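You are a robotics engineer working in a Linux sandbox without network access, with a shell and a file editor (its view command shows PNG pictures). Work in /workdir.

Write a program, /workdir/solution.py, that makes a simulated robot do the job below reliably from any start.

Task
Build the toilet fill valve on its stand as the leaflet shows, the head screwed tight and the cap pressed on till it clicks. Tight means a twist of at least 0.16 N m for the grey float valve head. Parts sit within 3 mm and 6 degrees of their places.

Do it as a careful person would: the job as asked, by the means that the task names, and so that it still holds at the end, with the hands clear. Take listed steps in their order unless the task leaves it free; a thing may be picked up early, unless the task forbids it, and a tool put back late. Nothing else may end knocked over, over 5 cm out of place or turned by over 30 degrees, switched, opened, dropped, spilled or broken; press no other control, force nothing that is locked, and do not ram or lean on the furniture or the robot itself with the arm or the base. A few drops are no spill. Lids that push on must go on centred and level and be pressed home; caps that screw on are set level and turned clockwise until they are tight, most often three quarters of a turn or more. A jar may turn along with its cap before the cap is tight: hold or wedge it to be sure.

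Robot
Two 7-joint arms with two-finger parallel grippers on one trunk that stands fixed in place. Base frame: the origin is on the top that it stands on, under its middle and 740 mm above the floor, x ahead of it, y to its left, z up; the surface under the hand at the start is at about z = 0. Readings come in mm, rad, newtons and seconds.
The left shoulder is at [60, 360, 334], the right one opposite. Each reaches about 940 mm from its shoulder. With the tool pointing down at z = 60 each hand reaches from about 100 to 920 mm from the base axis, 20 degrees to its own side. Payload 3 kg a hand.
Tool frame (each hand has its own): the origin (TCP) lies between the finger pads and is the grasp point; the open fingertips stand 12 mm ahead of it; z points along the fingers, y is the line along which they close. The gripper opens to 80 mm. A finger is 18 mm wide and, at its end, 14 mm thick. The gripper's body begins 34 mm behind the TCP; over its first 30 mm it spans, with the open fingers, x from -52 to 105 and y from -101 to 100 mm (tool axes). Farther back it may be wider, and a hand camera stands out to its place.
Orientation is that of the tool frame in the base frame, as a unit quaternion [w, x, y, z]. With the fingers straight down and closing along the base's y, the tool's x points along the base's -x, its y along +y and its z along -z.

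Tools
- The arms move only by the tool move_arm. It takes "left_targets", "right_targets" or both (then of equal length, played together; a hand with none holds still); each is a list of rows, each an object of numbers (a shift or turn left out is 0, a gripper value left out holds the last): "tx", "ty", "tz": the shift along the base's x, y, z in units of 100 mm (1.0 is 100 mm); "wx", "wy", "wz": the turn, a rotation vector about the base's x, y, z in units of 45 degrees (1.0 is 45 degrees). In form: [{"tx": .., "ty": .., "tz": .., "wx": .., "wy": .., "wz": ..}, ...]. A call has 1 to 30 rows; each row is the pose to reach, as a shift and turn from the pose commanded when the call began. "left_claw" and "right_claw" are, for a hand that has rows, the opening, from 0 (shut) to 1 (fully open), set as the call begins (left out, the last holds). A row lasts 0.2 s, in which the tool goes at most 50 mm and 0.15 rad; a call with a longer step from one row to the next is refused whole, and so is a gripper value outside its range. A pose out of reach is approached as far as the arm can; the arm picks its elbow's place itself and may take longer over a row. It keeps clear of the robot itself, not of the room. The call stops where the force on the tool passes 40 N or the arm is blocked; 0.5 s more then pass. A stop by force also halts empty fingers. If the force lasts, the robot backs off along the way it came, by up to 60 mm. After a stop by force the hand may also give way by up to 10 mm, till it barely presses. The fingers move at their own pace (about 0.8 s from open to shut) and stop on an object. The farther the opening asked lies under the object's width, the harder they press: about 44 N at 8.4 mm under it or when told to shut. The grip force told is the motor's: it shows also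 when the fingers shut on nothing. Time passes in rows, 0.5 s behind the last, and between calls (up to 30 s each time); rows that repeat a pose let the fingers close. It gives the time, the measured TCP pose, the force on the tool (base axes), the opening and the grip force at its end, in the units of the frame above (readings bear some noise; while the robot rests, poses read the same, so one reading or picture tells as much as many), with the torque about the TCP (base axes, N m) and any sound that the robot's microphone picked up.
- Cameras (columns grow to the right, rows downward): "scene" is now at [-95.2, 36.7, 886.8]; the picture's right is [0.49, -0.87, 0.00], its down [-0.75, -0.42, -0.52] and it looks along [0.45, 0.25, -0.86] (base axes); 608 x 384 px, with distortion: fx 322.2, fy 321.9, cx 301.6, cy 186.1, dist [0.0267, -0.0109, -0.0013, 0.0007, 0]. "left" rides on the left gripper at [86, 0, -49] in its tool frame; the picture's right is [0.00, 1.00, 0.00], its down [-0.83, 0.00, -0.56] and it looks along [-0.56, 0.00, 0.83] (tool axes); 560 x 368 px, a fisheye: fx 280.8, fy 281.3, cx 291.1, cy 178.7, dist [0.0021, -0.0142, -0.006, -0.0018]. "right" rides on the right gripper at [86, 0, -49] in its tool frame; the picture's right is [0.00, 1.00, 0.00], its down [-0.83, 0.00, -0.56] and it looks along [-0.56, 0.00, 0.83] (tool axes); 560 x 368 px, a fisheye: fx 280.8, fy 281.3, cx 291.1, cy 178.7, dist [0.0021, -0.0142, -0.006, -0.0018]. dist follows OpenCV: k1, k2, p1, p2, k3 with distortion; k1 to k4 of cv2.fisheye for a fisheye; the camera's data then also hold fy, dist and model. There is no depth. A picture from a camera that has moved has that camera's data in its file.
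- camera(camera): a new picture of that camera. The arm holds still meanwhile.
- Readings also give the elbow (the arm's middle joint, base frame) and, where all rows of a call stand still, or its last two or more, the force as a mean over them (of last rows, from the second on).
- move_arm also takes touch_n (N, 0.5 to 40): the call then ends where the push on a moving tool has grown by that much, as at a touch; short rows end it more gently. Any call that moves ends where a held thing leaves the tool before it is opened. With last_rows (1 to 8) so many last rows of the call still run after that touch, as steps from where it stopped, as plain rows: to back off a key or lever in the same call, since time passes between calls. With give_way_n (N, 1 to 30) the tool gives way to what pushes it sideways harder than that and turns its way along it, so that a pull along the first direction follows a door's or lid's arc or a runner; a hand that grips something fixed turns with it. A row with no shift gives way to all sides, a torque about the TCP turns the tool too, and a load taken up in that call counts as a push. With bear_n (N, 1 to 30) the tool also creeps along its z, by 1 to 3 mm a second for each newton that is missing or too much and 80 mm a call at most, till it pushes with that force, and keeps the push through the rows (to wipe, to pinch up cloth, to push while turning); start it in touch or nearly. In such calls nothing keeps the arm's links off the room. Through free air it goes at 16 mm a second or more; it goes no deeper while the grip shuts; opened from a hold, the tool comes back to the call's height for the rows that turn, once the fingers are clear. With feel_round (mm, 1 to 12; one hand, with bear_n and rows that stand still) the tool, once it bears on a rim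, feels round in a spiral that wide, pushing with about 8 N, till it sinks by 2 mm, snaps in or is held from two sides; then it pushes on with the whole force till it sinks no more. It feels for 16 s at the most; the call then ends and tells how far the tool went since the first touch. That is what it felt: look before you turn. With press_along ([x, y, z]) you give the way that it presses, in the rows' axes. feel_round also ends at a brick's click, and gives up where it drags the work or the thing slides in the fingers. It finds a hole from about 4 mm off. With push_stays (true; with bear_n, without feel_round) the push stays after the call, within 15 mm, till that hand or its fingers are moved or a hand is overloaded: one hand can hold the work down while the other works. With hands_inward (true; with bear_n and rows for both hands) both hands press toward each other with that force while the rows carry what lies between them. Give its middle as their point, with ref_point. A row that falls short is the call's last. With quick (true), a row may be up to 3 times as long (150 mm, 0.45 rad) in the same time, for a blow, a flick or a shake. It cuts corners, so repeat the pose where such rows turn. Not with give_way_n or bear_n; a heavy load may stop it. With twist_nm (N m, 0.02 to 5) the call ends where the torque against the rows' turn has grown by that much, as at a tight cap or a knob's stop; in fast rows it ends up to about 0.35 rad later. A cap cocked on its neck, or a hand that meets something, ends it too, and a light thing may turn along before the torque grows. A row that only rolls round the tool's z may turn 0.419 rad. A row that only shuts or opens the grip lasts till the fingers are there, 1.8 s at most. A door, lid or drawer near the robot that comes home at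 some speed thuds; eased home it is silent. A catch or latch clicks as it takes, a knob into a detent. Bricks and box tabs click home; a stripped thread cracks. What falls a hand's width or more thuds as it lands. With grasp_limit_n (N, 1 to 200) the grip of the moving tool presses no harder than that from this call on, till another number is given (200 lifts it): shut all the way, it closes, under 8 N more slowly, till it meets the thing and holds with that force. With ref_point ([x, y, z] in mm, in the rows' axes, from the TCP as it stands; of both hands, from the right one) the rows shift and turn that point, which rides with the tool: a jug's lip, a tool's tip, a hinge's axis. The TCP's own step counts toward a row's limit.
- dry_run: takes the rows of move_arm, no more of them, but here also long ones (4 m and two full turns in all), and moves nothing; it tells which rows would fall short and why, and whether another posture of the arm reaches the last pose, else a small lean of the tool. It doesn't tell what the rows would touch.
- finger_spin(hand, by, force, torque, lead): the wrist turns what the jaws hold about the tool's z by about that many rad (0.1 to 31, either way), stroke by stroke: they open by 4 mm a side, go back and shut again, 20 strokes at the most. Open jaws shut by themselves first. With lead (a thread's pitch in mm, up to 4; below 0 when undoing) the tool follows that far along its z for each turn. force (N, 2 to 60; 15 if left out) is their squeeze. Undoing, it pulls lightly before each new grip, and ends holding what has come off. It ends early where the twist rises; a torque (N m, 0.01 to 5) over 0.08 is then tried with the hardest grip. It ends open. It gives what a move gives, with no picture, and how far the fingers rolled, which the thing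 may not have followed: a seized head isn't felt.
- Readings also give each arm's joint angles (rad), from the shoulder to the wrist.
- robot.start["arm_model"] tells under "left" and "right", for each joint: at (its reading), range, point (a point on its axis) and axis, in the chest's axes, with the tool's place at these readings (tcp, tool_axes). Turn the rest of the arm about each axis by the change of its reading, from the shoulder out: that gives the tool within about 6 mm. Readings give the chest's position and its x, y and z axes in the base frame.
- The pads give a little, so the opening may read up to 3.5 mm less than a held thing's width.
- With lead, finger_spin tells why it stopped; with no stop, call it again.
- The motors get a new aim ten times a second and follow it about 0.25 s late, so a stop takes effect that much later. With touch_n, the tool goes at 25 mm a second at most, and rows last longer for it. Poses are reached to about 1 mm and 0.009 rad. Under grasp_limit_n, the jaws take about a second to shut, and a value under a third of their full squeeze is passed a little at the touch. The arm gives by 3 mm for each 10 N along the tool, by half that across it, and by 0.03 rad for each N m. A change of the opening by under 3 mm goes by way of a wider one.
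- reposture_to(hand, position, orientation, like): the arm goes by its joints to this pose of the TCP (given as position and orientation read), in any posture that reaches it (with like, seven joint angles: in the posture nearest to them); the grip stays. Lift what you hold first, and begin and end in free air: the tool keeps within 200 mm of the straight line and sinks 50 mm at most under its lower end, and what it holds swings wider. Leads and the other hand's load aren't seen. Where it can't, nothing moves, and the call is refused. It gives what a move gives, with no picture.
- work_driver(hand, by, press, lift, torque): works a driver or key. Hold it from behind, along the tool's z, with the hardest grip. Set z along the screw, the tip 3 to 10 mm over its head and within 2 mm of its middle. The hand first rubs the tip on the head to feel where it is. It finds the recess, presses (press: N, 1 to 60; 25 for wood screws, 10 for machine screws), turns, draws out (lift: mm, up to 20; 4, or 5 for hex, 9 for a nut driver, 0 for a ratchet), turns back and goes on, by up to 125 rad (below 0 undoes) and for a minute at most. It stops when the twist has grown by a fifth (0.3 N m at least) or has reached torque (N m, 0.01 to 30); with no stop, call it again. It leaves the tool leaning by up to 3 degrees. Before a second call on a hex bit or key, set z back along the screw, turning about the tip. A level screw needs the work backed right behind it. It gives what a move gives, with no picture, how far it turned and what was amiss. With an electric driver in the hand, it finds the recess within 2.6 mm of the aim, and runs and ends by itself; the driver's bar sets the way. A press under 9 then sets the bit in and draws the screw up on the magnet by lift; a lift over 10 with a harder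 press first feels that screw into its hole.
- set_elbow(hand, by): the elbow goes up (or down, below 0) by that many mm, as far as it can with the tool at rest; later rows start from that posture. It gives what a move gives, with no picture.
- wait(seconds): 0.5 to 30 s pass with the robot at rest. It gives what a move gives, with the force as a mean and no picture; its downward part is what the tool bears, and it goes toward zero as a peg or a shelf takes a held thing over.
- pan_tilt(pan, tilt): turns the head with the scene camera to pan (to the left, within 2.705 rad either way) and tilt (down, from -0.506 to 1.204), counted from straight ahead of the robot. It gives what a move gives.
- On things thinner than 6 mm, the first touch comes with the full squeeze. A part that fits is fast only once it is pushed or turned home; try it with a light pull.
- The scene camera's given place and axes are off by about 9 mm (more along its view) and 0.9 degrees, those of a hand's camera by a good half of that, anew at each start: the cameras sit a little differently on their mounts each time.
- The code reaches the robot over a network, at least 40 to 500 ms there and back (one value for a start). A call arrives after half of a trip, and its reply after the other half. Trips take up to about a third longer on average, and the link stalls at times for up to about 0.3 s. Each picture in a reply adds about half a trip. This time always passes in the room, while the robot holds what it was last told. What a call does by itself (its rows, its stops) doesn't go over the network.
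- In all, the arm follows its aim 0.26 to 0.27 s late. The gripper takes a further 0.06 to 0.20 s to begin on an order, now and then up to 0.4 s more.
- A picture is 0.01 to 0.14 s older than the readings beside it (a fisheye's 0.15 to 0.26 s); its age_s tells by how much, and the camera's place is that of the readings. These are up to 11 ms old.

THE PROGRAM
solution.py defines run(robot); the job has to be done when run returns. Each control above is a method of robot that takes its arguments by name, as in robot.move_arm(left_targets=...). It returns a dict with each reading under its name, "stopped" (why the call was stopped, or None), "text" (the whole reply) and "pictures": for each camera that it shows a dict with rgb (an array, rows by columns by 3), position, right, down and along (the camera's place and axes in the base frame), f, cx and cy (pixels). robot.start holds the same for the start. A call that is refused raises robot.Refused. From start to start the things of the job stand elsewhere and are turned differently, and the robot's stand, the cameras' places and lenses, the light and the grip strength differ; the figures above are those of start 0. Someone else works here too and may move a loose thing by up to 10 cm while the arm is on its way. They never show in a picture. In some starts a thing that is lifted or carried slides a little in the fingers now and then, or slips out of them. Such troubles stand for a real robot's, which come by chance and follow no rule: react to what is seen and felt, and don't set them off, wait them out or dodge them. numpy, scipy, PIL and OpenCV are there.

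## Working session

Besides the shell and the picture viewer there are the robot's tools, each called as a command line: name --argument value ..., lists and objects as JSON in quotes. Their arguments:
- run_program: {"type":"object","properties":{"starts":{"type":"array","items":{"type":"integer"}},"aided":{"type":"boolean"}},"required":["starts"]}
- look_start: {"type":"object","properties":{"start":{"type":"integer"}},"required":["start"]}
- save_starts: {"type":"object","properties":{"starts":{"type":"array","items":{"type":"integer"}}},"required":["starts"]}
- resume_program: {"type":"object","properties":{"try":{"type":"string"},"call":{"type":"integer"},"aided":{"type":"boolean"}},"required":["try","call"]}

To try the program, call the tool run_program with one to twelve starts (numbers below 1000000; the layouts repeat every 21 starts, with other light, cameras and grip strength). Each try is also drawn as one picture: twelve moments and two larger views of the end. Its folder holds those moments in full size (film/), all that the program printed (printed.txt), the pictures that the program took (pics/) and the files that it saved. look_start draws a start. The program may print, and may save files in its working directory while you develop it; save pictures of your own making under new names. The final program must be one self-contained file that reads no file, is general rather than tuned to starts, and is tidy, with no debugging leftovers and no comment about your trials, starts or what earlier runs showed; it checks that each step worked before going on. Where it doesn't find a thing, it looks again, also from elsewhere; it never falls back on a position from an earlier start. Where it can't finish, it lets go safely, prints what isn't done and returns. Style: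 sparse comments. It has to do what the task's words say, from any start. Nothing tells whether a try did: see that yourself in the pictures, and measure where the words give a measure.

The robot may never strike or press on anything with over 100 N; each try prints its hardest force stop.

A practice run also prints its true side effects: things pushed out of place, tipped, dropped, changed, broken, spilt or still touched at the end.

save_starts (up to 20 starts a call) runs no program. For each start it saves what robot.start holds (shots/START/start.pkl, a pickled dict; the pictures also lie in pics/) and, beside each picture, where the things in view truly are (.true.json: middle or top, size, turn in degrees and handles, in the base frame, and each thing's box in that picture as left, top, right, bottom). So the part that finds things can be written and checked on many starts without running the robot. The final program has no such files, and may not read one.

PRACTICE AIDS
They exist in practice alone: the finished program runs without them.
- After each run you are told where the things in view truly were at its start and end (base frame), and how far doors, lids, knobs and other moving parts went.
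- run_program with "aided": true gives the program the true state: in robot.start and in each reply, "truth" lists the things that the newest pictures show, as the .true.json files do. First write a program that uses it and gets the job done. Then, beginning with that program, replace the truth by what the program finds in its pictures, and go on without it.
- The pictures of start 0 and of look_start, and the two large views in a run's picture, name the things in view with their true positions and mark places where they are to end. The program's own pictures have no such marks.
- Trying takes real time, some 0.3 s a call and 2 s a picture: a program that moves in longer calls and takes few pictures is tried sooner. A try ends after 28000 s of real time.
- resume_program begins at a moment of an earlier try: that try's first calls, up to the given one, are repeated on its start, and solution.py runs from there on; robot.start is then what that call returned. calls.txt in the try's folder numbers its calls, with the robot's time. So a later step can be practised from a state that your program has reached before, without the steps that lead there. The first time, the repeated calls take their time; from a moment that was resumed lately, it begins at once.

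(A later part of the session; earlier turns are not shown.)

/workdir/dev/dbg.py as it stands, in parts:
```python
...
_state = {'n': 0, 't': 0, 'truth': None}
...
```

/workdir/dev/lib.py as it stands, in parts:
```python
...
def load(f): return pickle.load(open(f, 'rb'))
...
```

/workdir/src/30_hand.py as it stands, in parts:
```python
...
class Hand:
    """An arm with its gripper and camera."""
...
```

```bash
cd /workdir; for f in mk dbg x_run x_spoil resume sumrun lib t_plan; do echo "#### $f"; cat dev/$f.py; done; ls runs | tail -30
```

```text
#### mk
import sys,glob
src=''.join(open(f).read() for f in sorted(glob.glob('/workdir/src/*.py')))
for f in sys.argv[1:]: src+='\n'+open(f).read()
open('/workdir/solution.py','w').write(src)
#### dbg
import pickle, time
np.set_printoptions(suppress=True, precision=2, linewidth=200)
_state = {'n': 0, 't': 0, 'truth': None}
def log(*a):
    print(f"[{_state['t']:.0f}s p{_state['n']}]", *[round(float(x), 2) if isinstance(x, (float, np.floating)) else (' / '.join(l for l in x.split('\n') if not l.startswith(('left_', 'right_', 'time', 'chest', 'head'))) if isinstance(x, str) else x) for x in a])
_note = Hand.note
def _note2(self, reply):
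    _state['t'] = reply['time']; self.text = reply['text']; self.force = np.array(reply[self.side + '_wrist_force']); _note(self, reply)
    for l in reply['text'].split('\n'):
        if 'heard' in l: log('SOUND', l)
Hand.note = _note2
def _look(self):
    r = self.robot.camera(camera=self.side); picture = r['pictures'][self.side]
    _state['n'] += 1; _state['truth'] = r.get('truth')
    view = View(picture, self.tcp, self.axes, self.gap, self.mount, self.white); self.white = view.white
    pickle.dump({'pic': picture, 'p': self.tcp, 'R': self.axes, 'gap': self.gap, 'mount': self.mount, 'white': self.white, 'truth': r.get('truth')}, open(f"p{_state['n']}.pkl", 'wb'))
    return view
Hand.look = _look

def truth_of(part):
    t = _state['truth'] or []
    if isinstance(t, dict): t = t.get('things', [])
    return [(x['centre'], x['tilt']) for x in t if part.name in x['name'] and (part is not FLOAT or 'black' in x['name'])]
_elbow = Hand.raise_elbow
def _elbow2(self):
    _elbow(self); pass
Hand.raise_elbow = _elbow2

def true_hold(hand, hold):
    t = truth_of(hold.part)
    if not t: return ''
    foot, axes = hold.place(hand)
    return np.round(np.array(t[0][0]) - (foot + axes[:, 2] * hold.part.height / 2), 1), t[0][1]
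#### x_run
import sys, io, contextlib, traceback
def run(robot):
    with open('log.txt', 'w', buffering=1) as f, contextlib.redirect_stdout(f):
        try: Job(robot).build()
        except Exception: print('CRASH', traceback.format_exc())
    print(' '.join(l.strip().replace('Trouble: the ', '')[:44] for l in open('log.txt') if not l.startswith('['))[-60:])
#### x_spoil
_fit = Job.fit
def spoil(job, part, steps):
    global PITCHES
    bench, hand = job.bench, job.left
    job.locate(part, 0)
    keep = PITCHES
    try:
        PITCHES = (33, -53, -58)
        ok = job.pick(hand, part)
    finally:
        PITCHES = keep
    if not ok:
        log('SPOIL no way', part.name); return
    lean = hand.hold.values[2]
    hand.hold.tilt = lean + 55 if lean > 0 else lean - 33
    job.within_grasp = lambda *a: True
    try: job.put_down(hand)
    finally: del job.within_grasp
    bench.disturbed.add(part)
    if steps == 2:
        job.locate(part, 0); job.examine(part); p = bench.loose[part]
        if p.tilt == 90:
            bench.loose[part] = Place(part, *p.spot, p.yaw + 180, 90, 0)
            job.confirm = lambda *a: None
            try:
                if job.pick(hand, part): job.put_down(hand)
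            finally: del job.confirm
def fit(job, part):
    rng = np.random.default_rng(int(job.left.robot.start['pictures']['left']['f'] * 1000) + PARTS.index(part))
    steps = {RING: 1, DIAPHRAGM: 1, HEAD: int(rng.integers(0, 3))}.get(part, int(rng.integers(1, 3)))
    try:
        if steps: spoil(job, part, steps)
    except job.troubles as t:
        job.recover(t); job.bench.disturbed.add(part)
    log('SPOILED', part.name, steps)
    _fit(job, part)
Job.fit = fit
#### resume
def resumed(robot, mount, stand, mounted):
    robot.start['arm_model'] = {'left': {'point': [[60, 360, 0]]}, 'right': {'point': [[60, -360, 0]]}}
    robot.start['pictures'] = {k: robot.camera(camera=k)['pictures'][k] for k in ('left', 'right')}
    job = Job(robot)
    job.left.mount += mount; job.left.calibrated = True
    job.bench.stand = np.array(stand); job.bench.mounted = list(mounted)
    return job
#### sumrun
import sys,glob,re,numpy as np
for d in sorted(glob.glob(f'/workdir/runs/{sys.argv[1]}_start*'),key=lambda d:int(d.split('start')[1])):
    L=open(d+'/log.txt').read().split('\n')
    ev=[]
    for l in L:
        if l.startswith('Trouble'): ev.append('!'+l[13:50])
        elif 'SLID' in l: ev.append('slid'+re.sub(r'\s+',' ',l.split('SLID')[1]))
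        elif 'examine' in l: ev.append('ex')
        elif 'SPOIL' in l: ev.append('#'+l.split('] ')[1][8:])
        elif ' near ' in l and ev and ev[-1]=='ex': ev[-1]='ex%s/%s'%(l.split('] ')[2].split()[1],l.split()[-1].strip(')]'))
        elif 'put down' in l: ev.append('put')
        elif 'plan right' in l: ev.append('R')
        elif 'reposture' in l: ev.append('REPOSTURE')
        elif 'pressed' in l: ev.append('pressed')
        elif l and not l.startswith('['): ev.append(l[:60])
    n=sum('touched' in l for l in L)
    print(d.split('/')[-1],[l for l in L if l.startswith('[')][-1].split()[0][1:],f'pecks{n}',' | '.join(ev)[:1100])
#### lib
import glob, sys, pickle
src = ''.join(open(f).read() for f in sorted(glob.glob('/workdir/src/*.py')))
exec(compile(src, 'src', 'exec'))
def load(f): return pickle.load(open(f, 'rb'))
def mount0(d):
    A = np.array([d['pic'][k] for k in ('right', 'down', 'along')]).T
    return np.r_[(d['pic']['position'] - d['p']) @ A, 0, 0, 0]
def view(f, mount=None, white=None, gap=80):
    d = load(f); v = View(d['pic'], d['p'], d['R'], d.get('gap', gap), mount0(d) if mount is None else mount, white); v.d = d
    return v
def draw(v, groups, origin, axes, size=300, half=None, tag=''):
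    uv = np.vstack([v.project(origin + g[0] @ axes.T) for g in groups]); o = np.concatenate([g[2] for g in groups])
    c = (uv.min(0) + uv.max(0)) / 2; half = half or np.ptp(uv, axis=0).max() * 0.62; s = size / 2 / half
    M = np.array([[-s, 0, size / 2 + s * c[0]], [0, -s, size / 2 + s * c[1]]])
    im = cv2.warpAffine(v.rgb[..., ::-1], M, (size, size), flags=cv2.INTER_CUBIC)
    im = np.uint8(np.clip(255 * (np.clip(im, 0, 255) / max(60, np.percentile(im, 95))) ** 0.8, 0, 255))
    ok = v.read(v.clear, uv[None])[0] > 0.5
    for p, oo, k in zip(uv @ M[:, :2].T + M[:, 2], o, ok):
        if k: cv2.circle(im, tuple(np.int32(p * 16)), 10, (255, 0, 255) if oo else (255, 255, 0), -1, cv2.LINE_AA, 4)
    cv2.putText(im, tag, (2, 12), 0, 0.42, (0, 255, 255), 1)
    return im
def sheet(ims, cols, out='/workdir/pics/m.png'):
    ims = ims + [np.zeros_like(ims[0])] * (-len(ims) % cols)
    cv2.imwrite(out, np.vstack([np.hstack(ims[i:i + cols]) for i in range(0, len(ims), cols)]))
#### t_plan
from lib import *
np.set_printoptions(suppress=True,precision=1,linewidth=200)
class FH(Hand):
    def __init__(s,side='left'):
        s.side=side; s.sense=1 if side=='left' else -1; s.base=np.array([60,360*s.sense,0.]); s.pose=np.array([370,350,320,0,-25.])
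def pv(f):
    d=load(f); v=View(d['pic'],d['p'],d['R'],d['gap'],d['mount'],d['white']); v.d=d; return v
if __name__=='__main__':
  for f,part,n in (('../runs/016_start7/p6.pkl',RING,0),('../runs/016_start1/p31.pkl',DIAPHRAGM,3)):
    job=Job.__new__(Job); B=job.bench=Bench([np.array([60,360,0]),np.array([60,-360,0])]); B.stand=np.array([288,180,0.]); B.mounted=list(PARTS[:n])
    B.survey(pv(f),PARTS[n:]); h=FH(); print({p.name:B.loose[p].spot for p in B.loose})
    pts=hand_points(part.width+10); out={}
    for pose,hold in job.grasps(h,part,B.loose[part]):
        de,la=job.way_in(h,pose)
        out.setdefault(int(pose[4]),{})[round(pose[3]-h.facing(pose))]=(round(B.room(h,la,pts,part)),round(B.room(h,de,pts,part)),round(B.room(h,h.arc(h.pose,de[0]),pts)))
    for k,v in out.items(): print(k,*[f'{a}:{b[0]},{b[1]},{b[2]}' for a,b in sorted(v.items())])
022_start8
022_start9
023_start0
023_start1
023_start11
023_start12
023_start13
023_start15
023_start16
023_start18
023_start19
023_start4
023_start6
023_start8
024_start8
025_start1
025_start11
025_start14
025_start17
025_start2
025_start6
025_start8
025_start9
026_start1
027_start0
027_start1
027_start10
027_start13
027_start16
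027_start19
```

```bash
cd /workdir; python3 - <<'E'
import pickle,glob,numpy as np
f=sorted(glob.glob('shots/*/start.pkl'))[0]
d=pickle.load(open(f,'rb'))
print(f,d.keys())
for s in ('left','right'):
    for k,v in d['arm_model'][s].items(): print(s,k,v)
E
ls runs/027_start0 | head -8; head -c 1500 runs/027_start0/calls.txt; grep -n "blocked" runs/027_*/log.txt | cut -c1-200
```

```text
shots/0/start.pkl dict_keys(['stopped', 'text', 'time', 'left_position', 'left_orientation', 'left_wrist_force', 'left_wrist_torque', 'left_finger_gap', 'left_gripper_force', 'left_joint angles', 'left_elbow', 'right_position', 'right_orientation', 'right_wrist_force', 'right_wrist_torque', 'right_finger_gap', 'right_gripper_force', 'right_joint angles', 'right_elbow', 'chest position', 'chest axes', 'head pan, tilt', 'pictures', 'arm_model'])
left at [0.048, -0.87319, -0.4407, 2.80701, -0.36111, 1.18194, -0.10385]
left range [[-2.86234, 2.86234], [-1.72788, 1.72788], [-2.86234, 2.86234], [0.10472, 3.03687], [-2.86234, 2.86234], [-0.57596, 3.12414], [-3.64774, 2.07694]]
left point [[60.0, 360.0, 0.0], [60.0, 360.0, 0.0], [-181.9, 371.6, 203.0], [-132.3, 404.5, 260.2], [247.2, 473.3, 186.0], [247.2, 473.3, 186.0], [334.7, 482.5, 79.0]]
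left axis [[0.0, 0.0, -1.0], [0.0481, 0.9988, 0.0], [0.7655, -0.0368, -0.6423], [-0.2302, 0.9166, -0.3269], [-0.9204, -0.0959, 0.3791], [-0.1037, 0.9946, 0.0], [0.0001, 0.0, 1.0]]
left slides [False, False, False, False, False, False, False]
left tcp [334.7, 482.5, -21.0]
left tool_axes [[-1.0, 0.0, 0.0001], [0.0, 1.0, 0.0], [-0.0001, 0.0, -1.0]]
right at [0.62657, 0.0295, 0.10175, 1.89421, -0.00332, 1.21789, 0.72937]
right range [[-2.86234, 2.86234], [-1.72788, 1.72788], [-2.86234, 2.86234], [0.10472, 3.03687], [-2.86234, 2.86234], [-0.57596, 3.12414], [-3.64774, 2.07694]]
right point [[60.0, -360.0, 0.0], [60.0, -360.0, 0.0], [67.6, -354.5, 315.9], [129.1, -299.6, 313.5], [419.2, -40.7, 258.2], [419.2, -40.7, 258.2], [484.8, 17.9, 151.2]]
right axis [[0.0, 0.0, 1.0], [-0.5863, 0.8101, 0.0], [0.0239, 0.0173, 0.9996], [-0.6656, 0.7463, 0.003], [0.6997, 0.6253, -0.3455], [-0.6664, 0.7456, 0.0], [0.0001, 0.0, -1.0]]
right slides [False, False, False, False, False, False, False]
right tcp [484.8, 17.9, 51.2]
right tool_axes [[-1.0, 0.0, -0.0001], [0.0, 1.0, 0.0], [0.0001, 0.0, -1.0]]
calls.txt
film
film.png
log.txt
p1.pkl
p10.pkl
p100.pkl
p11.pkl
1 1.0 s move_arm
2 1.4 s dry_run
3 4.3 s move_arm
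4 6.2 s move_arm
5 6.6 s camera
6 11.8 s move_arm
7 13.9 s move_arm
8 14.3 s camera
9 18.7 s move_arm
10 19.1 s camera
11 23.2 s move_arm
12 23.6 s camera
13 27.2 s move_arm
14 27.6 s camera
15 29.3 s move_arm
16 32.2 s move_arm
17 34.0 s set_elbow
18 34.5 s camera
19 37.7 s move_arm
20 39.2 s set_elbow
21 39.6 s camera
22 42.7 s dry_run
23 45.0 s move_arm
24 47.2 s move_arm
25 47.6 s camera
26 49.1 s move_arm
27 51.1 s move_arm
28 52.8 s move_arm
29 54.3 s move_arm
30 55.7 s move_arm
31 56.1 s camera
32 57.7 s move_arm
33 60.6 s move_arm
34 61.1 s dry_run
35 62.6 s move_arm
36 63.7 s move_arm
37 64.1 s camera
38 65.7 s move_arm
39 68.0 s move_arm
40 69.2 s move_arm
41 70.4 s move_arm
42 71.6 s move_arm
43 72.8 s move_arm
44 75.9 s move_arm
45 78.3 s move_arm
46 80.2 s move_arm
47 82.1 s move_arm
48 85.0 s move_arm
49 85.4 s camera
50 91.3 s move_arm
51 91.7 s camera
52 93.4 s move_arm
53 98.2 s move_arm
54 100.0 s set_elbow
55 100.4 s camera
56 102.9 s dry_run
57 106.5 s move_arm
58 108.6 s move_arm
59 109.0 s camera
60 110.8 s move_arm
61 112.6 s move_arm
62 114.7 s move_arm
63 116.7 s move_arm
64 118.1 s move_arm
65 118.6 s camera
66 121.0 s move_arm
67 123.9 s move_arm
68 124.4 s dry_run
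69 129.8 s move_arm
70 132.1 s move_arm
71 133.4 s move_arm
72 137.2 s move_arm
73 139.2 s move_arm
74 142.3 s move_arm
75 145.1 s move_arm
76 146.6 s set_elbow
77 147.0 s camera
78 152.2 s dry_run
79 155.3 s move_arm
80 157.4 s move_arm
8runs/027_start0/log.txt:174:Trouble: the left arm stopped on its way (stopped in row 7 (left hand): the arm was blocked (forearm on something outside); the commanded pose is now the measured one).
runs/027_start0/log.txt:195:Trouble: the left arm stopped on its way (stopped in row 8 (left hand): the arm was blocked (forearm on something outside); the commanded pose is now the measured one).
runs/027_start1/log.txt:106:Trouble: the left arm stopped on its way (stopped in row 7 (left hand): the arm was blocked (hand on something outside); the commanded pose is now the measured one).
runs/027_start10/log.txt:50:Trouble: the left arm stopped on its way (stopped in row 7 (left hand): the arm was blocked (hand on something outside); the commanded pose is now the measured one).
runs/027_start10/log.txt:83:Trouble: the left arm stopped on its way (stopped in row 1 (left hand): the arm was blocked (forearm on something outside); the commanded pose is now the measured one).
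runs/027_start10/log.txt:161:Trouble: the left arm stopped on its way (stopped in row 8 (left hand): the arm was blocked (forearm on something outside); the commanded pose is now the measured one).
runs/027_start13/log.txt:40:Trouble: the left arm stopped on its way (stopped in row 6 (left hand): the arm was blocked (hand on something outside); the commanded pose is now the measured one).
runs/027_start13/log.txt:71:Trouble: the left arm stopped on its way (stopped in row 7 (left hand): the arm was blocked; the commanded pose is now the measured one).
runs/027_start13/log.txt:113:Trouble: the left arm stopped on its way (stopped in row 7 (left hand): the arm was blocked (forearm on something outside); the commanded pose is now the measured one).
runs/027_start16/log.txt:99:Trouble: the left arm stopped on its way (stopped in row 1 (left hand): the arm was blocked (forearm on something outside); the commanded pose is now the measured one).
```

```bash
cd /workdir; python3 dev/sumrun.py 027; python3 dev/sumrun.py 025
```

```text
027_start0 1543s pecks5 # way lock ring | #lock ring 1 | put | ex90/90 | put | #float 2 | ex90/180 | !float is no longer where it was seen. | ex180/180 | !float is no longer where it was seen. | ex180/180 | put | ex90/90 | put | ex0/0 | put | #valve head 1 | ex90/90 | put | ex0/0 | !e is no room to put the diaphragm dow | #diaphragm 1 | !left arm stopped on its way (out of r | !left arm stopped on its way (out of r | !left arm stopped on its way (out of r | ex0/0 | put | ex90/90 | !left arm stopped on its way (stopped  | put | #top cap 2 | ex180/180 | put | ex90/90 | !left arm stopped on its way (stopped  | ex90/90 | put | ex0/0 | The fill valve is built.
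027_start1 1290s pecks5 put | #lock ring 1 | ex90/90 | put | ex90/90 | put | ex90/90 | put | ex90/90 | !lock ring slipped out of the fingers. | ex0/0 | put | !left arm stopped on its way (out of r | #float 2 | !left arm stopped on its way (out of r | ex90/90 | !float slipped out of the fingers. | ex180/180 | !left arm stopped on its way (stopped  | put | ex90/90 | put | ex90/90 | put | ex90/90 | put | !left arm stopped on its way (out of r | ex0/0 | !fingers met something on their way to | #valve head 1 | ex0/0 | # way diaphragm | #diaphragm 1 | R | R | put | !top cap slipped out of the fingers. | #top cap 2 | ex0/0 | The fill valve is built.
027_start10 1156s pecks5 !e is no room to put the lock ring dow | #lock ring 1 | !left arm stopped on its way (out of r | ex0/0 | put | ex90/90 | put | #float 2 | ex90/90 | !left arm stopped on its way (stopped  | !1 steps farther than a row can; nothi | ex90/90 | put | ex0/0 | !left arm stopped on its way (stopped  | #valve head 1 | ex0/0 | put | #diaphragm 1 | ex122/122 | put | ex122/122 | put | ex0/0 | !left arm stopped on its way (stopped  | put | #top cap 2 | ex90/90 | put | ex0/0 | The fill valve is built.
027_start13 1068s pecks5 # way lock ring | #lock ring 1 | put | ex90/90 | put | #float 2 | ex90/90 | !left arm stopped on its way (stopped  | put | ex0/0 | put | #valve head 1 | ex90/90 | !left arm stopped on its way (stopped  | ex90/90 | put | ex0/0 | !left arm stopped on its way (stopped  | #diaphragm 1 | !left arm stopped on its way (out of r | ex0/0 | !fingers met something on their way to | #top cap 2 | ex0/0 | The fill valve is built.
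027_start16 978s pecks5 put | #lock ring 1 | ex90/90 | put | ex90/90 | put | ex0/180 | !left arm stopped on its way (out of r | #float 2 | ex0/0 | !fingers met something on their way to | #valve head 1 | ex0/0 | !left arm stopped on its way (stopped  | #diaphragm 1 | !left arm stopped on its way (out of r | !left arm stopped on its way (out of r | ex0/0 | put | !left arm stopped on its way (out of r | #top cap 2 | ex90/90 | put | ex0/0 | The fill valve is built.
027_start19 859s pecks5 # way lock ring | #lock ring 1 | # way float | #float 2 | put | #valve head 1 | ex90/90 | put | ex0/0 | put | #diaphragm 1 | !left arm stopped on its way (out of r | ex122/122 | put | ex0/0 | put | !left arm stopped on its way (out of r | #top cap 2 | ex90/90 | put | !left arm stopped on its way (out of r | ex0/0 | The fill valve is built.
025_start1 849s pecks4 R | R | put | !left arm stopped on its way (out of r | !left arm stopped on its way (out of r | !left arm stopped on its way (out of r | !left arm stopped on its way (out of r | !left arm stopped on its way (out of r | !left arm stopped on its way (out of r | !left arm stopped on its way (out of r | !left arm stopped on its way (out of r | !left arm stopped on its way (out of r | !left arm stopped on its way (out of r | !left arm stopped on its way (out of r | !left arm stopped on its way (out of r | !left arm stopped on its way (out of r | !left arm stopped on its way (out of r | !left arm stopped on its way (out of r | !left arm stopped on its way (out of r | !left arm stopped on its way (out of r | !left arm stopped on its way (out of r | !left arm stopped on its way (out of r | !left arm stopped on its way (out of r | !left arm stopped on its way (out of r | !left arm stopped on its way (out of r | !left arm stopped on its way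 (out of r | !left arm stopped on its way (out of r | Giving up: the top cap could not be fitted. | Not fitted: top cap.
025_start2 526s pecks5 R | R | put | The fill valve is built.
025_start6 602s pecks5 R | !diaphragm is no longer where it was s | ex0/0 | R | R | !diaphragm slipped out of the fingers. | ex0/0 | The fill valve is built.
025_start8 437s pecks6 slid [ 0.4 3.68 -1.35] | The fill valve is built.
025_start9 571s pecks5 R | R | !diaphragm slipped out of the fingers. | ex0/0 | The fill valve is built.
025_start11 535s pecks5 !float is no longer where it was seen. | ex0/0 | !top cap slipped out of the fingers. | ex0/0 | The fill valve is built.
025_start14 440s pecks5 slid [-0.03 3.06 -0.15] | slid [-1.16 0.16 -0.19] | The fill valve is built.
025_start17 465s pecks5 !float is no longer where it was seen. | ex0/0 | The fill valve is built.
```

```bash
cd /workdir; ls runs/027_start10/film; grep -n -B4 -A2 "blocked" runs/027_start10/log.txt runs/027_start13/log.txt | cut -c1-220
```

```text
00_0s.png
01_44s.png
02_86s.png
03_142s.png
04_199s.png
05_281s.png
06_393s.png
07_541s.png
08_706s.png
09_873s.png
10_1022s.png
11_1163s.png
runs/027_start10/log.txt-46-[286s p26] plan left [163.53  78.12  35.    35.17  12.  ] 80 0
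runs/027_start10/log.txt-47-[297s p27] examine 2 (0, 0.23) (90, 0.5) (180, 0.21)
runs/027_start10/log.txt-48-[297s p27] near [161.57  77.48] 290.38 90 0.5 0.82 [([162.0, 77.0, 27.0], 90)]
runs/027_start10/log.txt-49-[297s p27] plan left [162.7   74.42  27.72 -69.62 -53.  ] 69.4 0
runs/027_start10/log.txt:50:Trouble: the left arm stopped on its way (stopped in row 7 (left hand): the arm was blocked (hand on something outside); the commanded pose is now the measured one).
runs/027_start10/log.txt-51-[306s p27] recover [168.1  40.8  74.3] [ 380.4 -249.9  379.4]
runs/027_start10/log.txt-52-[326s p28] survey ('loat', [164.0, 79.0], 90, 0.47) ('ragm', [228.0, 366.0], 0, 0.8) (' cap', [299.0, 451.0], 0, 0.76) ('head', [399.0, 361.0], 0, 0.45)
--
runs/027_start10/log.txt-79-[487s p41] inspect float [-0.18  0.19 -0.32 -0.07 -0.07] 0.44 0.57 [([288.0, 180.0, 76.0], 0)]
runs/027_start10/log.txt-80-[494s p42] survey ('ragm', [227.0, 366.0], 0, 0.78) (' cap', [299.0, 450.0], 0, 0.82) ('head', [399.0, 362.0], 0, 0.44)
runs/027_start10/log.txt-81-[494s p42] plan left [398.54 362.09  28.97  60.35  33.  ] 53 3.14
runs/027_start10/log.txt-82-[501s p43] near [397.43 361.13] 0 0 0.45 0.62 [([398.0, 362.0, 19.0], 0)]
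runs/027_start10/log.txt:83:Trouble: the left arm stopped on its way (stopped in row 1 (left hand): the arm was blocked (forearm on something outside); the commanded pose is now the measured one).
runs/027_start10/log.txt-84-[503s p43] recover [385.6 341.5  62. ] [ 380.4 -249.8  380.5]
runs/027_start10/log.txt-85-[517s p43] SPOILED valve head 1
--
runs/027_start10/log.txt-157-[978s p74] near [299.48 450.21] 0 0 0.62 0.97 [([299.0, 450.0, 14.0], 0)]
runs/027_start10/log.txt-158-[986s p74] grip 43.1 [-0.5  0.2  1. ] [0.52 1.19 0.03] 0
runs/027_start10/log.txt-159-[986s p75] in hand [-0.1  -0.18 -0.52] 0.66 43.1 (array([0.7, 0.5, 0.3]), 0)
runs/027_start10/log.txt-160-[990s p75] plan left [323.96 502.8   23.15 -60.   -55.  ] 59 0
runs/027_start10/log.txt:161:Trouble: the left arm stopped on its way (stopped in row 8 (left hand): the arm was blocked (forearm on something outside); the commanded pose is now the measured one).
runs/027_start10/log.txt-162-[996s p75] recover [344.  465.8  57.2] [ 380.4 -249.8  380.4]
runs/027_start10/log.txt-163-[998s p75] plan left [360.   368.31  23.15  90.   -55.  ] 59 0
--
runs/027_start13/log.txt-36-[233s p22] plan left [ 294.37  553.59   27.77 -140.19   12.  ] 69.4 0
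runs/027_start13/log.txt-37-[247s p23] near [292.22 552.14] 39.37 90 0.46 0.94 [([292.0, 552.0, 27.0], 90)]
runs/027_start13/log.txt-38-[256s p23] grip 52.8 [-0.2  0.4 -0.2] [0.65 0.9  0.03] -90
runs/027_start13/log.txt-39-[260s p23] plan left [162.52  78.32  32.56 -70.   -55.  ] 69.4 0
runs/027_start13/log.txt:40:Trouble: the left arm stopped on its way (stopped in row 6 (left hand): the arm was blocked (hand on something outside); the commanded pose is now the measured one).
runs/027_start13/log.txt-41-[270s p23] recover [175.2  39.   72.5] [ 380.1 -250.7  380.2]
runs/027_start13/log.txt-42-[272s p23] plan left [162.39  78.19  32.56 -25.   -55.  ] 69.4 0
--
runs/027_start13/log.txt-67-[448s p36] plan left [286.5  549.8   35.    -5.04  12.  ] 80 41.31
runs/027_start13/log.txt-68-[457s p37] examine 2 (0, 0.23) (67, 0.27) (90, 0.42) (180, 0.23)
runs/027_start13/log.txt-69-[457s p37] near [288.8  549.82] 307.87 90 0.42 0.78 [([288.0, 550.0, 22.0], 90)]
runs/027_start13/log.txt-70-[457s p37] plan left [290.79 547.26  23.1  -52.13 -58.  ] 58.8 0
runs/027_start13/log.txt:71:Trouble: the left arm stopped on its way (stopped in row 7 (left hand): the arm was blocked; the commanded pose is now the measured one).
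runs/027_start13/log.txt-72-[467s p37] recover [316.  513.6  52.8] [ 380.5 -249.9  380.4]
runs/027_start13/log.txt-73-[489s p38] survey ('ragm', [308.0, 381.0], 0, 0.81) (' cap', [231.0, 359.0], 0, 0.85) ('head', [287.0, 550.0], 90, 0.52)
--
runs/027_start13/log.txt-109-[788s p49] stroke [288.   179.9  138.5  -80.92   0.16] [-0.2  0.4  0.5] [-0.08  0.14  0.37] 42.6
runs/027_start13/log.txt-110-[802s p51] inspect valve head [-0.17 -0.4  -0.85 -0.37 -0.26] 0.53 0.69 [([288.0, 180.0, 130.0], 0)]
runs/027_start13/log.txt-111-[806s p52] survey ('ragm', [308.0, 382.0], 0, 0.83) (' cap', [231.0, 359.0], 0, 0.83)
runs/027_start13/log.txt-112-[806s p52] plan left [307.64 381.52  22.47 109.97  33.  ] 27 0
runs/027_start13/log.txt:113:Trouble: the left arm stopped on its way (stopped in row 7 (left hand): the arm was blocked (forearm on something outside); the commanded pose is now the measured one).
runs/027_start13/log.txt-114-[815s p52] recover [316.5 356.7  77.1] [ 380.3 -250.1  380.4]
runs/027_start13/log.txt-115-[830s p52] SPOILED diaphragm 1
```

View /workdir/runs/027_start10/film.png

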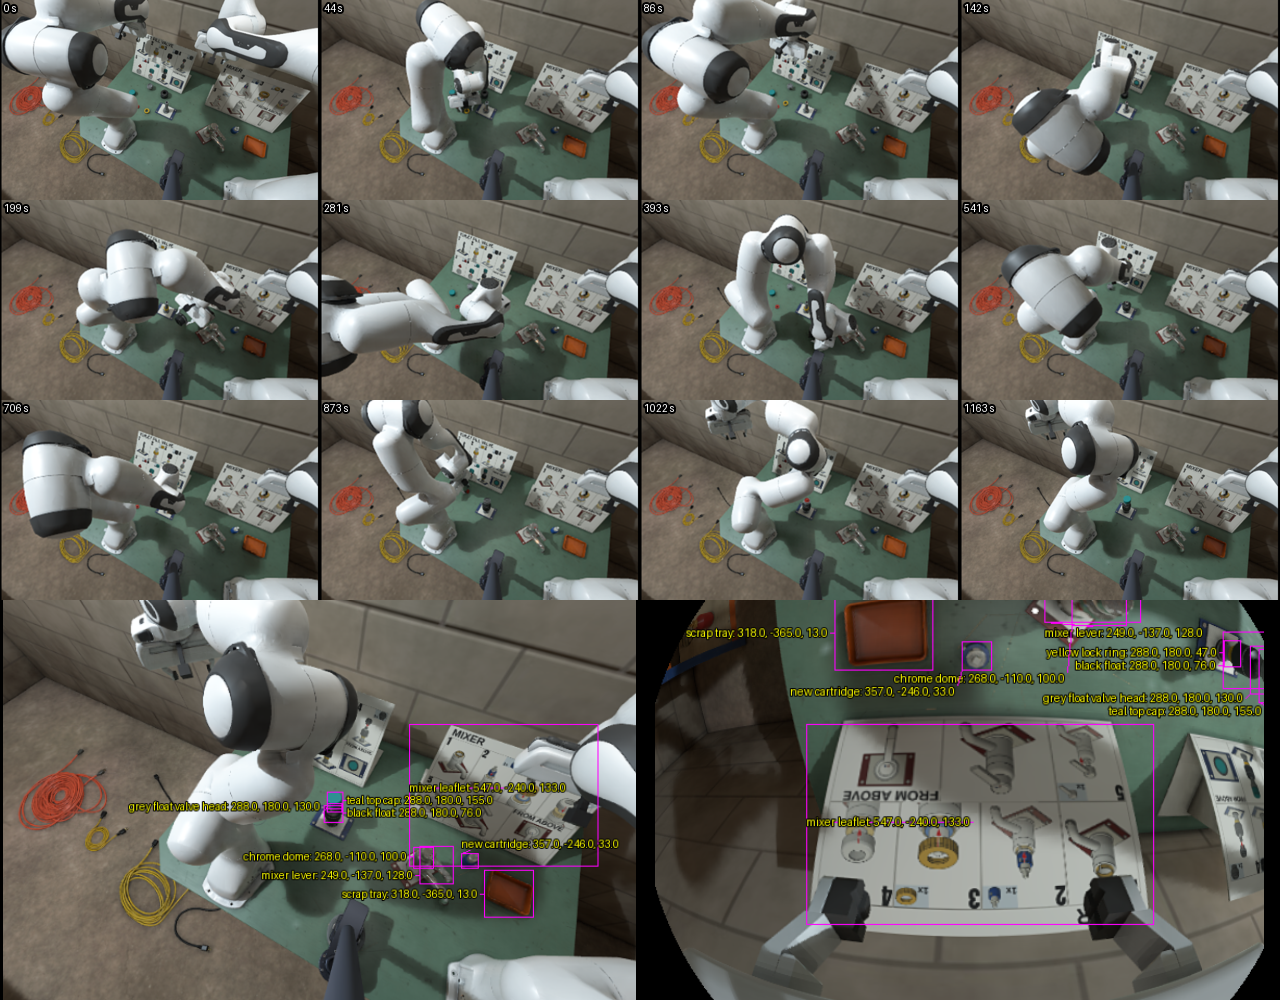

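```bash
cd /workdir; cp -r src dev/src_v3; cat >> dev/dbg.py <<'E'

_trace = []
_command = Hand.command
def _command2(self, rows, gap=None, **options):
    rec = {'side': self.side, 'q0': self.q, 'tcp': self.tcp, 'R': self.axes, 'rows': rows, 'opt': options, 't': _state['t']}
    try: return _command(self, rows, gap, **options)
    finally:
        rec.update(q1=self.q, tcp1=self.tcp, R1=self.axes, stopped=self.stopped, text=self.text)
        with open('trace.pkl', 'ab') as f: pickle.dump(rec, f)
_note3 = Hand.note
def _note4(self, reply):
    self.q = np.array(reply[self.side + '_joint angles']); _note3(self, reply)
Hand.note = _note4
Hand.command = _command2
E
python3 dev/mk.py dev/dbg.py dev/x_spoil.py dev/x_run.py
```

```text
(no output)
```

run_program --starts '[10,13,0]' --aided true

```text
start 10: the program ran to its end; ended at 1147 s after 770 calls; force stops 0; side effects: none; picture: runs/028_start10/film.png
truly, at the start (base frame, mm): yellow lock ring middle [226.0, 291.0, 7.0], turned -117.0 degrees; black float middle [389.0, 243.0, 22.0], turned -57.0 degrees; red diaphragm middle [227.0, 366.0, 10.0], turned -58.0 degrees; grey float valve head middle [398.0, 362.0, 19.0], turned -57.0 degrees; teal top cap middle [299.0, 450.0, 14.0], turned -82.0 degrees; fill valve leaflet middle [558.0, 350.0, 133.0], turned -91.0 degrees; mixer lever middle [249.0, -137.0, 128.0], turned -35.0 degrees; chrome dome middle [268.0, -110.0, 100.0], turned -35.0 degrees; mixer leaflet middle [547.0, -240.0, 133.0], turned -90.0 degrees
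truly, at the end (base frame, mm): yellow lock ring middle [288.0, 180.0, 47.0], turned -132.0 degrees; black float middle [289.0, 181.0, 76.0], turned -137.0 degrees; grey float valve head middle [288.0, 180.0, 130.0], turned -135.0 degrees; teal top cap middle [288.0, 180.0, 155.0], turned -126.0 degrees; mixer lever middle [249.0, -137.0, 128.0], turned -35.0 degrees; chrome dome middle [268.0, -110.0, 100.0], turned -35.0 degrees; mixer leaflet middle [547.0, -240.0, 133.0], turned -90.0 degrees; new cartridge middle [357.0, -246.0, 33.0], turned -35.0 degrees; scrap tray middle [318.0, -365.0, 13.0], turned -90.0 degrees
 stopped on its way (out of reach). The fill valve is built.

start 13: the program ran to its end; ended at 1140 s after 640 calls; force stops 0; side effects: none; picture: runs/028_start13/film.png
truly, at the start (base frame, mm): yellow lock ring middle [371.0, 252.0, 7.0], turned -87.0 degrees; black float middle [377.0, 336.0, 22.0], turned -93.0 degrees; red diaphragm middle [308.0, 382.0, 10.0], turned -120.0 degrees; grey float valve head middle [380.0, 455.0, 19.0], turned -91.0 degrees; teal top cap middle [231.0, 359.0, 14.0], turned -76.0 degrees; fill valve leaflet middle [541.0, 336.0, 133.0], turned -92.0 degrees; mixer leaflet middle [547.0, -240.0, 133.0], turned -90.0 degrees; mixer lever middle [249.0, -137.0, 128.0], turned -35.0 degrees; chrome dome middle [268.0, -110.0, 100.0], turned -35.0 degrees
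truly, at the end (base frame, mm): yellow lock ring middle [288.0, 180.0, 47.0], turned -90.0 degrees; black float middle [288.0, 179.0, 76.0], turned 160.0 degrees; grey float valve head middle [288.0, 180.0, 130.0], turned -137.0 degrees; teal top cap middle [288.0, 180.0, 155.0], turned -99.0 degrees; mixer lever middle [249.0, -137.0, 128.0], turned -35.0 degrees; chrome dome middle [268.0, -110.0, 100.0], turned -35.0 degrees; mixer leaflet middle [547.0, -240.0, 133.0], turned -90.0 degrees; new cartridge middle [357.0, -246.0, 33.0], turned -35.0 degrees; scrap tray middle [318.0, -365.0, 13.0], turned -90.0 degrees
et something on their way to the to The fill valve is built.

start 0: the program ran to its end; ended at 948 s after 549 calls; force stops 0; side effects: none; picture: runs/028_start0/film.png
truly, at the start (base frame, mm): yellow lock ring middle [370.0, 202.0, 7.0], turned -88.0 degrees; black float middle [386.0, 328.0, 22.0], turned -78.0 degrees; red diaphragm middle [232.0, 364.0, 10.0], turned -82.0 degrees; grey float valve head middle [405.0, 415.0, 19.0], turned -89.0 degrees; teal top cap middle [396.0, 496.0, 14.0], turned -81.0 degrees; fill valve leaflet middle [558.0, 307.0, 133.0], turned -89.0 degrees; mixer lever middle [249.0, -137.0, 128.0], turned -35.0 degrees; chrome dome middle [268.0, -110.0, 100.0], turned -35.0 degrees; mixer leaflet middle [547.0, -240.0, 133.0], turned -90.0 degrees
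truly, at the end (base frame, mm): yellow lock ring middle [288.0, 180.0, 47.0], turned -77.0 degrees; black float middle [288.0, 179.0, 76.0], turned -96.0 degrees; grey float valve head middle [288.0, 180.0, 130.0], turned -178.0 degrees; teal top cap middle [288.0, 180.0, 155.0], turned 23.0 degrees; mixer lever middle [249.0, -137.0, 128.0], turned -35.0 degrees; chrome dome middle [268.0, -110.0, 100.0], turned -35.0 degrees; mixer leaflet middle [547.0, -240.0, 133.0], turned -90.0 degrees; new cartridge middle [357.0, -246.0, 33.0], turned -35.0 degrees; scrap tray middle [318.0, -365.0, 13.0], turned -90.0 degrees
 stopped on its way (out of reach). The fill valve is built.
```

```bash
cd /workdir/dev; cat > t_ik.py <<'E'
import pickle,glob,sys,numpy as np,cv2
from scipy.spatial.transform import Rotation
np.set_printoptions(suppress=True,precision=2,linewidth=200)
S=pickle.load(open('../shots/0/start.pkl','rb'))
def turn(v): return cv2.Rodrigues(np.asarray(v,float))[0]
class Arm:
    def __init__(s,side):
        m=S['arm_model'][side]; s.at=np.array(m['at']); s.range=np.array(m['range']); s.P=np.array(m['point'])+[0,0,334]; s.A=np.array(m['axis']); s.tcp=np.array(m['tcp'])+[0,0,334]; s.T=np.array(m['tool_axes']).T
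    def fk(s,q):
        R=np.eye(3); t=np.zeros(3); P=[];A=[]
        for p,a,d in zip(s.P,s.A,q-s.at):
            P.append(R@p+t); A.append(R@a)
            r=turn(a*d); t=t+R@(p-r@p); R=R@r
        return np.array(P),np.array(A),R@s.tcp+t,R@s.T
    def jac(s,q):
        P,A,p,R=s.fk(q); return np.vstack([np.cross(A,p-P).T/1000,A.T]),p,R
def traces(pat):
    for f in sorted(glob.glob(pat)):
        with open(f,'rb') as h:
            while True:
                try: r=pickle.load(h); r['f']=f; yield r
                except EOFError: break
def targets(r):
    for row in r['rows']:
        yield r['tcp']+100*np.array([row.get(k,0) for k in('tx','ty','tz')]), turn(np.pi/4*np.array([row.get(k,0) for k in('wx','wy','wz')]))@r['R']
def follow(arm,q,ts):
    for p,R in ts:
        for _ in range(3):
            J,p0,R0=arm.jac(q); e=np.r_[(p-p0)/1000,Rotation.from_matrix(R@R0.T).as_rotvec()]
            q=q+np.linalg.pinv(J)@e
    return q
if __name__=='__main__':
    L=Arm('left'); n=0
    for r in traces('../runs/028_start10/trace.pkl'):
        if r['side']!='left': continue
        P,A,p,R=L.fk(r['q1'])
        if np.abs(r['q1']-r['q0']).max()<0.3: continue
        q=follow(L,r['q0'],targets(r)); J=L.jac(r['q1'])[0]; nv=np.linalg.svd(J)[2][-1]; nv*=np.sign(nv[0])
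        print(int(r['t']),len(r['rows']),r['q1'],'fk err %.1f'%np.linalg.norm(p-r['tcp1']),'null %.2f'%((r['q1']-q)@nv),'elbow',P[3].round(),'' if not r['stopped'] else 'STOP')
        n+=1
        if n>70: break
E
python3 t_ik.py
```

```text
3 6 [-0.2  -0.45  0.2   2.5   0.07  1.51 -0.06] fk err 0.7 null 0.01 elbow [  1. 331. 654.] 
5 6 [ 0.04 -0.99  0.56  2.81  0.48  1.28  0.61] fk err 0.3 null -0.00 elbow [-167.  325.  566.] 
9 6 [-0.06 -0.85  0.9   2.98  0.81  0.95  1.15] fk err 0.4 null -0.00 elbow [-141.  283.  580.] 
11 13 [ 0.02 -0.48  0.57  2.67  0.31  1.36 -0.01] fk err 0.5 null 0.01 elbow [-26. 317. 646.] 
15 14 [ 0.46 -0.62  0.26  3.02  0.23  0.74 -1.42] fk err 0.2 null 0.01 elbow [-56. 393. 637.] 
19 12 [ 0.15 -0.53  0.69  3.03  0.58  0.62 -0.24] fk err 0.9 null -0.15 elbow [-52. 324. 638.] 
24 7 [-0.37 -0.47  0.36  2.51  0.13  1.52 -0.12] fk err 0.2 null 0.01 elbow [ -0. 306. 650.] 
27 22 [-0.72 -0.59  0.7   2.92  0.62  1.34 -3.05] fk err 0.6 null -1.80 elbow [  3. 239. 632.] 
34 6 [-0.78 -0.    0.9   3.02  0.67  0.66 -3.01] fk err 0.4 null 0.05 elbow [142. 350. 650.] 
44 10 [-0.55 -0.54  0.51  2.93  0.53  1.29 -2.96] fk err 0.5 null 0.02 elbow [ -4. 274. 643.] 
49 29 [-0.61  0.26  0.53  2.92  0.38  0.51 -2.92] fk err 0.4 null -0.01 elbow [208. 412. 620.] STOP
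60 6 [-0.55 -0.55  0.52  2.94  0.55  1.29 -2.96] fk err 0.8 null 0.09 elbow [ -6. 272. 641.] 
61 4 [-0.56 -0.79  0.4   2.77  0.45  1.69 -2.9 ] fk err 0.3 null -0.02 elbow [-68. 242. 610.] 
63 24 [-1.59 -0.89  0.76  2.54  0.65  1.31 -0.88] fk err 0.4 null -0.00 elbow [120. 153. 579.] 
68 4 [-1.84 -0.81  0.85  2.4   0.59  1.38 -0.51] fk err 0.7 null -0.00 elbow [170. 192. 591.] 
75 10 [-1.23 -0.99  1.04  2.45  0.55  1.76 -0.65] fk err 0.6 null 0.01 elbow [ 47. 110. 543.] 
79 8 [-0.43 -0.95  0.99  3.03  0.63  1.12 -1.12] fk err 0.5 null -0.97 elbow [-122.  201.  553.] 
85 6 [-0.81 -0.77  1.64  3.02  1.13  0.81 -1.3 ] fk err 0.2 null 0.58 elbow [-34. 141. 557.] 
86 7 [-0.53 -1.11  1.14  3.02  0.8   1.25 -1.25] fk err 0.4 null -0.05 elbow [-133.  159.  505.] 
89 9 [-0.87 -1.09  1.13  2.93  0.9   1.43 -0.52] fk err 0.3 null 0.05 elbow [-54. 110. 511.] 
91 6 [-1.07 -0.86  1.61  2.96  1.24  1.09 -0.61] fk err 0.5 null 0.00 elbow [ 17. 108. 538.] 
93 7 [-0.86 -1.09  1.12  2.94  0.89  1.42 -0.51] fk err 0.7 null -0.01 elbow [-55. 112. 513.] 
98 6 [-1.13 -0.79  1.74  2.94  1.24  0.95 -0.81] fk err 0.5 null 0.01 elbow [ 33. 113. 546.] 
109 10 [-0.78 -1.05  1.12  2.94  0.83  1.37 -0.67] fk err 0.5 null -0.03 elbow [-70. 126. 522.] 
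127 10 [-0.39 -1.26  1.39  2.94  1.33  1.3   0.54] fk err 0.4 null 0.00 elbow [-182.  171.  445.] 
129 23 [-0.3  -0.94  1.26  2.97  1.16  1.   -2.17] fk err 0.2 null 0.01 elbow [-147.  214.  540.] 
136 18 [-1.25 -1.    1.05  2.45  0.57  1.77 -0.67] fk err 0.3 null 0.10 elbow [ 52. 106. 539.] 
143 13 [-0.03 -0.47  0.28  3.01  1.31  0.58 -2.02] fk err 0.4 null -1.47 elbow [-10. 335. 652.] 
148 6 [-0.01  0.06  0.27  2.84  1.89  0.44 -2.72] fk err 0.7 null 0.01 elbow [160. 340. 644.] 
159 10 [-0.01 -0.47  0.26  3.01  1.29  0.58 -2.  ] fk err 0.7 null 0.01 elbow [-11. 338. 652.] 
161 14 [-1.15 -0.41  2.01  2.28  0.58  1.72  0.01] fk err 0.5 null 0.05 elbow [ 63. 184. 609.] 
165 7 [-1.34 -0.76  2.28  2.24  0.82  1.58 -0.18] fk err 0.9 null 0.01 elbow [ 63.  95. 525.] 
174 11 [-1.14 -0.41  2.    2.29  0.59  1.71  0.02] fk err 0.2 null 0.01 elbow [ 63. 185. 610.] 
177 12 [-0.83 -0.62  0.76  2.49  0.3   1.58 -0.33] fk err 0.4 null -0.03 elbow [ 12. 222. 626.] 
182 18 [ 0.51 -0.78  0.86  3.03  1.06  0.83 -1.59] fk err 0.2 null -0.68 elbow [-130.  394.  597.] 
189 6 [ 0.16  0.01  1.26  2.95  1.37  0.11 -1.96] fk err 0.5 null -0.18 elbow [ 76. 278. 650.] 
191 7 [ 0.45 -0.82  0.92  3.03  1.12  0.88 -1.62] fk err 0.4 null 0.02 elbow [-146.  387.  586.] 
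195 6 [ 0.07  0.    1.35  2.94  1.4   0.12 -1.99] fk err 0.8 null 0.04 elbow [ 73. 278. 650.] 
197 7 [ 0.45 -0.82  0.93  3.03  1.11  0.89 -1.62] fk err 0.4 null 0.07 elbow [-147.  386.  585.] 
202 5 [ 0.   -0.47  1.54  2.92  1.14  0.52 -1.49] fk err 0.4 null -0.02 elbow [-81. 278. 617.] 
211 9 [ 0.38 -0.81  1.05  2.93  0.91  0.93 -1.34] fk err 0.2 null -0.02 elbow [-154.  369.  581.] 
214 7 [ 0.49 -0.72  0.91  2.96  0.77  0.83 -2.1 ] fk err 0.2 null -0.00 elbow [-120.  383.  606.] 
217 5 [ 0.2  -0.22  1.25  2.99  0.74  0.3  -2.07] fk err 0.4 null 0.01 elbow [  1. 292. 648.] 
218 1 [-0.41 -0.03  1.7   3.01  0.2   0.13 -1.71] fk err 0.2 null -0.07 elbow [ 75. 277. 650.] 
220 13 [-0.92 -0.23  2.44  2.9   1.11  0.16 -2.37] fk err 0.2 null 0.42 elbow [ 23. 223. 628.] STOP
225 9 [ 0.49 -0.73  0.93  2.96  0.78  0.84 -2.1 ] fk err 0.2 null -0.32 elbow [-125.  384.  602.] 
228 24 [-0.97 -0.71  0.87  2.48  0.38  1.62 -0.43] fk err 0.6 null -0.00 elbow [ 19. 187. 608.] 
235 18 [ 0.24 -1.18  1.16  3.03  1.34  1.25 -1.72] fk err 0.8 null -1.40 elbow [-229.  352.  485.] 
243 6 [-0.   -1.25  1.72  2.99  1.87  1.3  -1.9 ] fk err 0.2 null 0.43 elbow [-244.  277.  421.] 
245 7 [ 0.13 -1.41  1.25  3.02  1.44  1.49 -1.78] fk err 0.4 null -0.05 elbow [-255.  321.  412.] 
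249 6 [ 0.01 -1.27  1.72  3.    1.88  1.32 -1.9 ] fk err 0.6 null 0.00 elbow [-246.  280.  416.] 
250 7 [ 0.16 -1.33  1.22  3.03  1.41  1.4  -1.77] fk err 0.2 null 0.11 elbow [-248.  330.  438.] 
253 20 [-0.21 -0.43  1.44  2.51  0.36  1.32 -3.49] fk err 0.9 null 0.46 elbow [-43. 254. 625.] 
259 6 [-0.83 -0.49  2.14  2.52  0.48  1.03 -3.52] fk err 0.2 null -0.14 elbow [-15. 175. 592.] 
269 10 [-0.64  0.2   1.85  2.52 -0.18  1.26 -2.99] fk err 0.8 null -0.21 elbow [141. 321. 648.] 
272 24 [-1.12  0.19  2.37  2.61 -0.34  1.16 -0.18] fk err 0.3 null 0.63 elbow [113. 337. 655.] 
277 11 [-1.33 -0.24  2.22  2.35  0.49  1.61  0.14] fk err 0.4 null -0.00 elbow [ 94. 224. 629.] 
280 7 [-1.47 -0.64  2.43  2.29  0.73  1.47 -0.1 ] fk err 0.0 null -0.02 elbow [ 90. 118. 551.] 
290 11 [-1.28 -0.26  2.17  2.35  0.5   1.62  0.12] fk err 0.6 null 0.04 elbow [ 89. 220. 628.] 
292 12 [-2.04  0.77  2.22  2.48 -0.39  1.62  0.52] fk err 0.1 null -0.05 elbow [ 35. 553. 596.] 
298 24 [-1.33  0.81  2.16  2.95 -0.65  0.87 -1.33] fk err 0.2 null 0.97 elbow [173. 535. 585.] 
308 6 [-0.61  0.35  1.45  2.95 -0.61  0.33 -1.61] fk err 0.2 null -0.01 elbow [204. 361. 627.] 
310 7 [-1.19  0.76  2.08  2.93 -0.62  0.84 -1.51] fk err 0.3 null 0.03 elbow [197. 508. 591.] 
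312 22 [-1.36  0.63  2.42  2.99 -0.62  0.75  1.21] fk err 0.1 null 0.73 elbow [142. 483. 625.] 
319 5 [-0.94  0.08  2.03  3.01 -0.39  0.18  1.05] fk err 0.8 null 0.15 elbow [113. 307. 652.] 
321 6 [-1.3   0.67  2.35  2.98 -0.67  0.79  1.25] fk err 0.1 null -0.03 elbow [157. 490. 617.] 
323 7 [-1.16  0.73  2.19  2.96 -0.81  0.85  0.56] fk err 0.6 null 0.00 elbow [191. 494. 601.] 
327 6 [-0.64  0.12  1.66  2.99 -0.65  0.2   0.45] fk err 0.5 null -0.03 elbow [135. 313. 648.] 
329 1 [-0.99 -0.13  2.43  2.96  0.75  0.12 -0.53] fk err 0.2 null 0.35 elbow [ 50. 245. 640.] 
331 4 [-1.07 -0.26  2.59  2.87  1.18  0.14 -0.86] fk err 0.8 null 0.21 elbow [ 27. 210. 622.] 
338 10 [ 0.47 -0.74  0.94  2.96  0.8   0.85 -0.56] fk err 0.5 null -0.15 elbow [-127.  380.  601.] 
```

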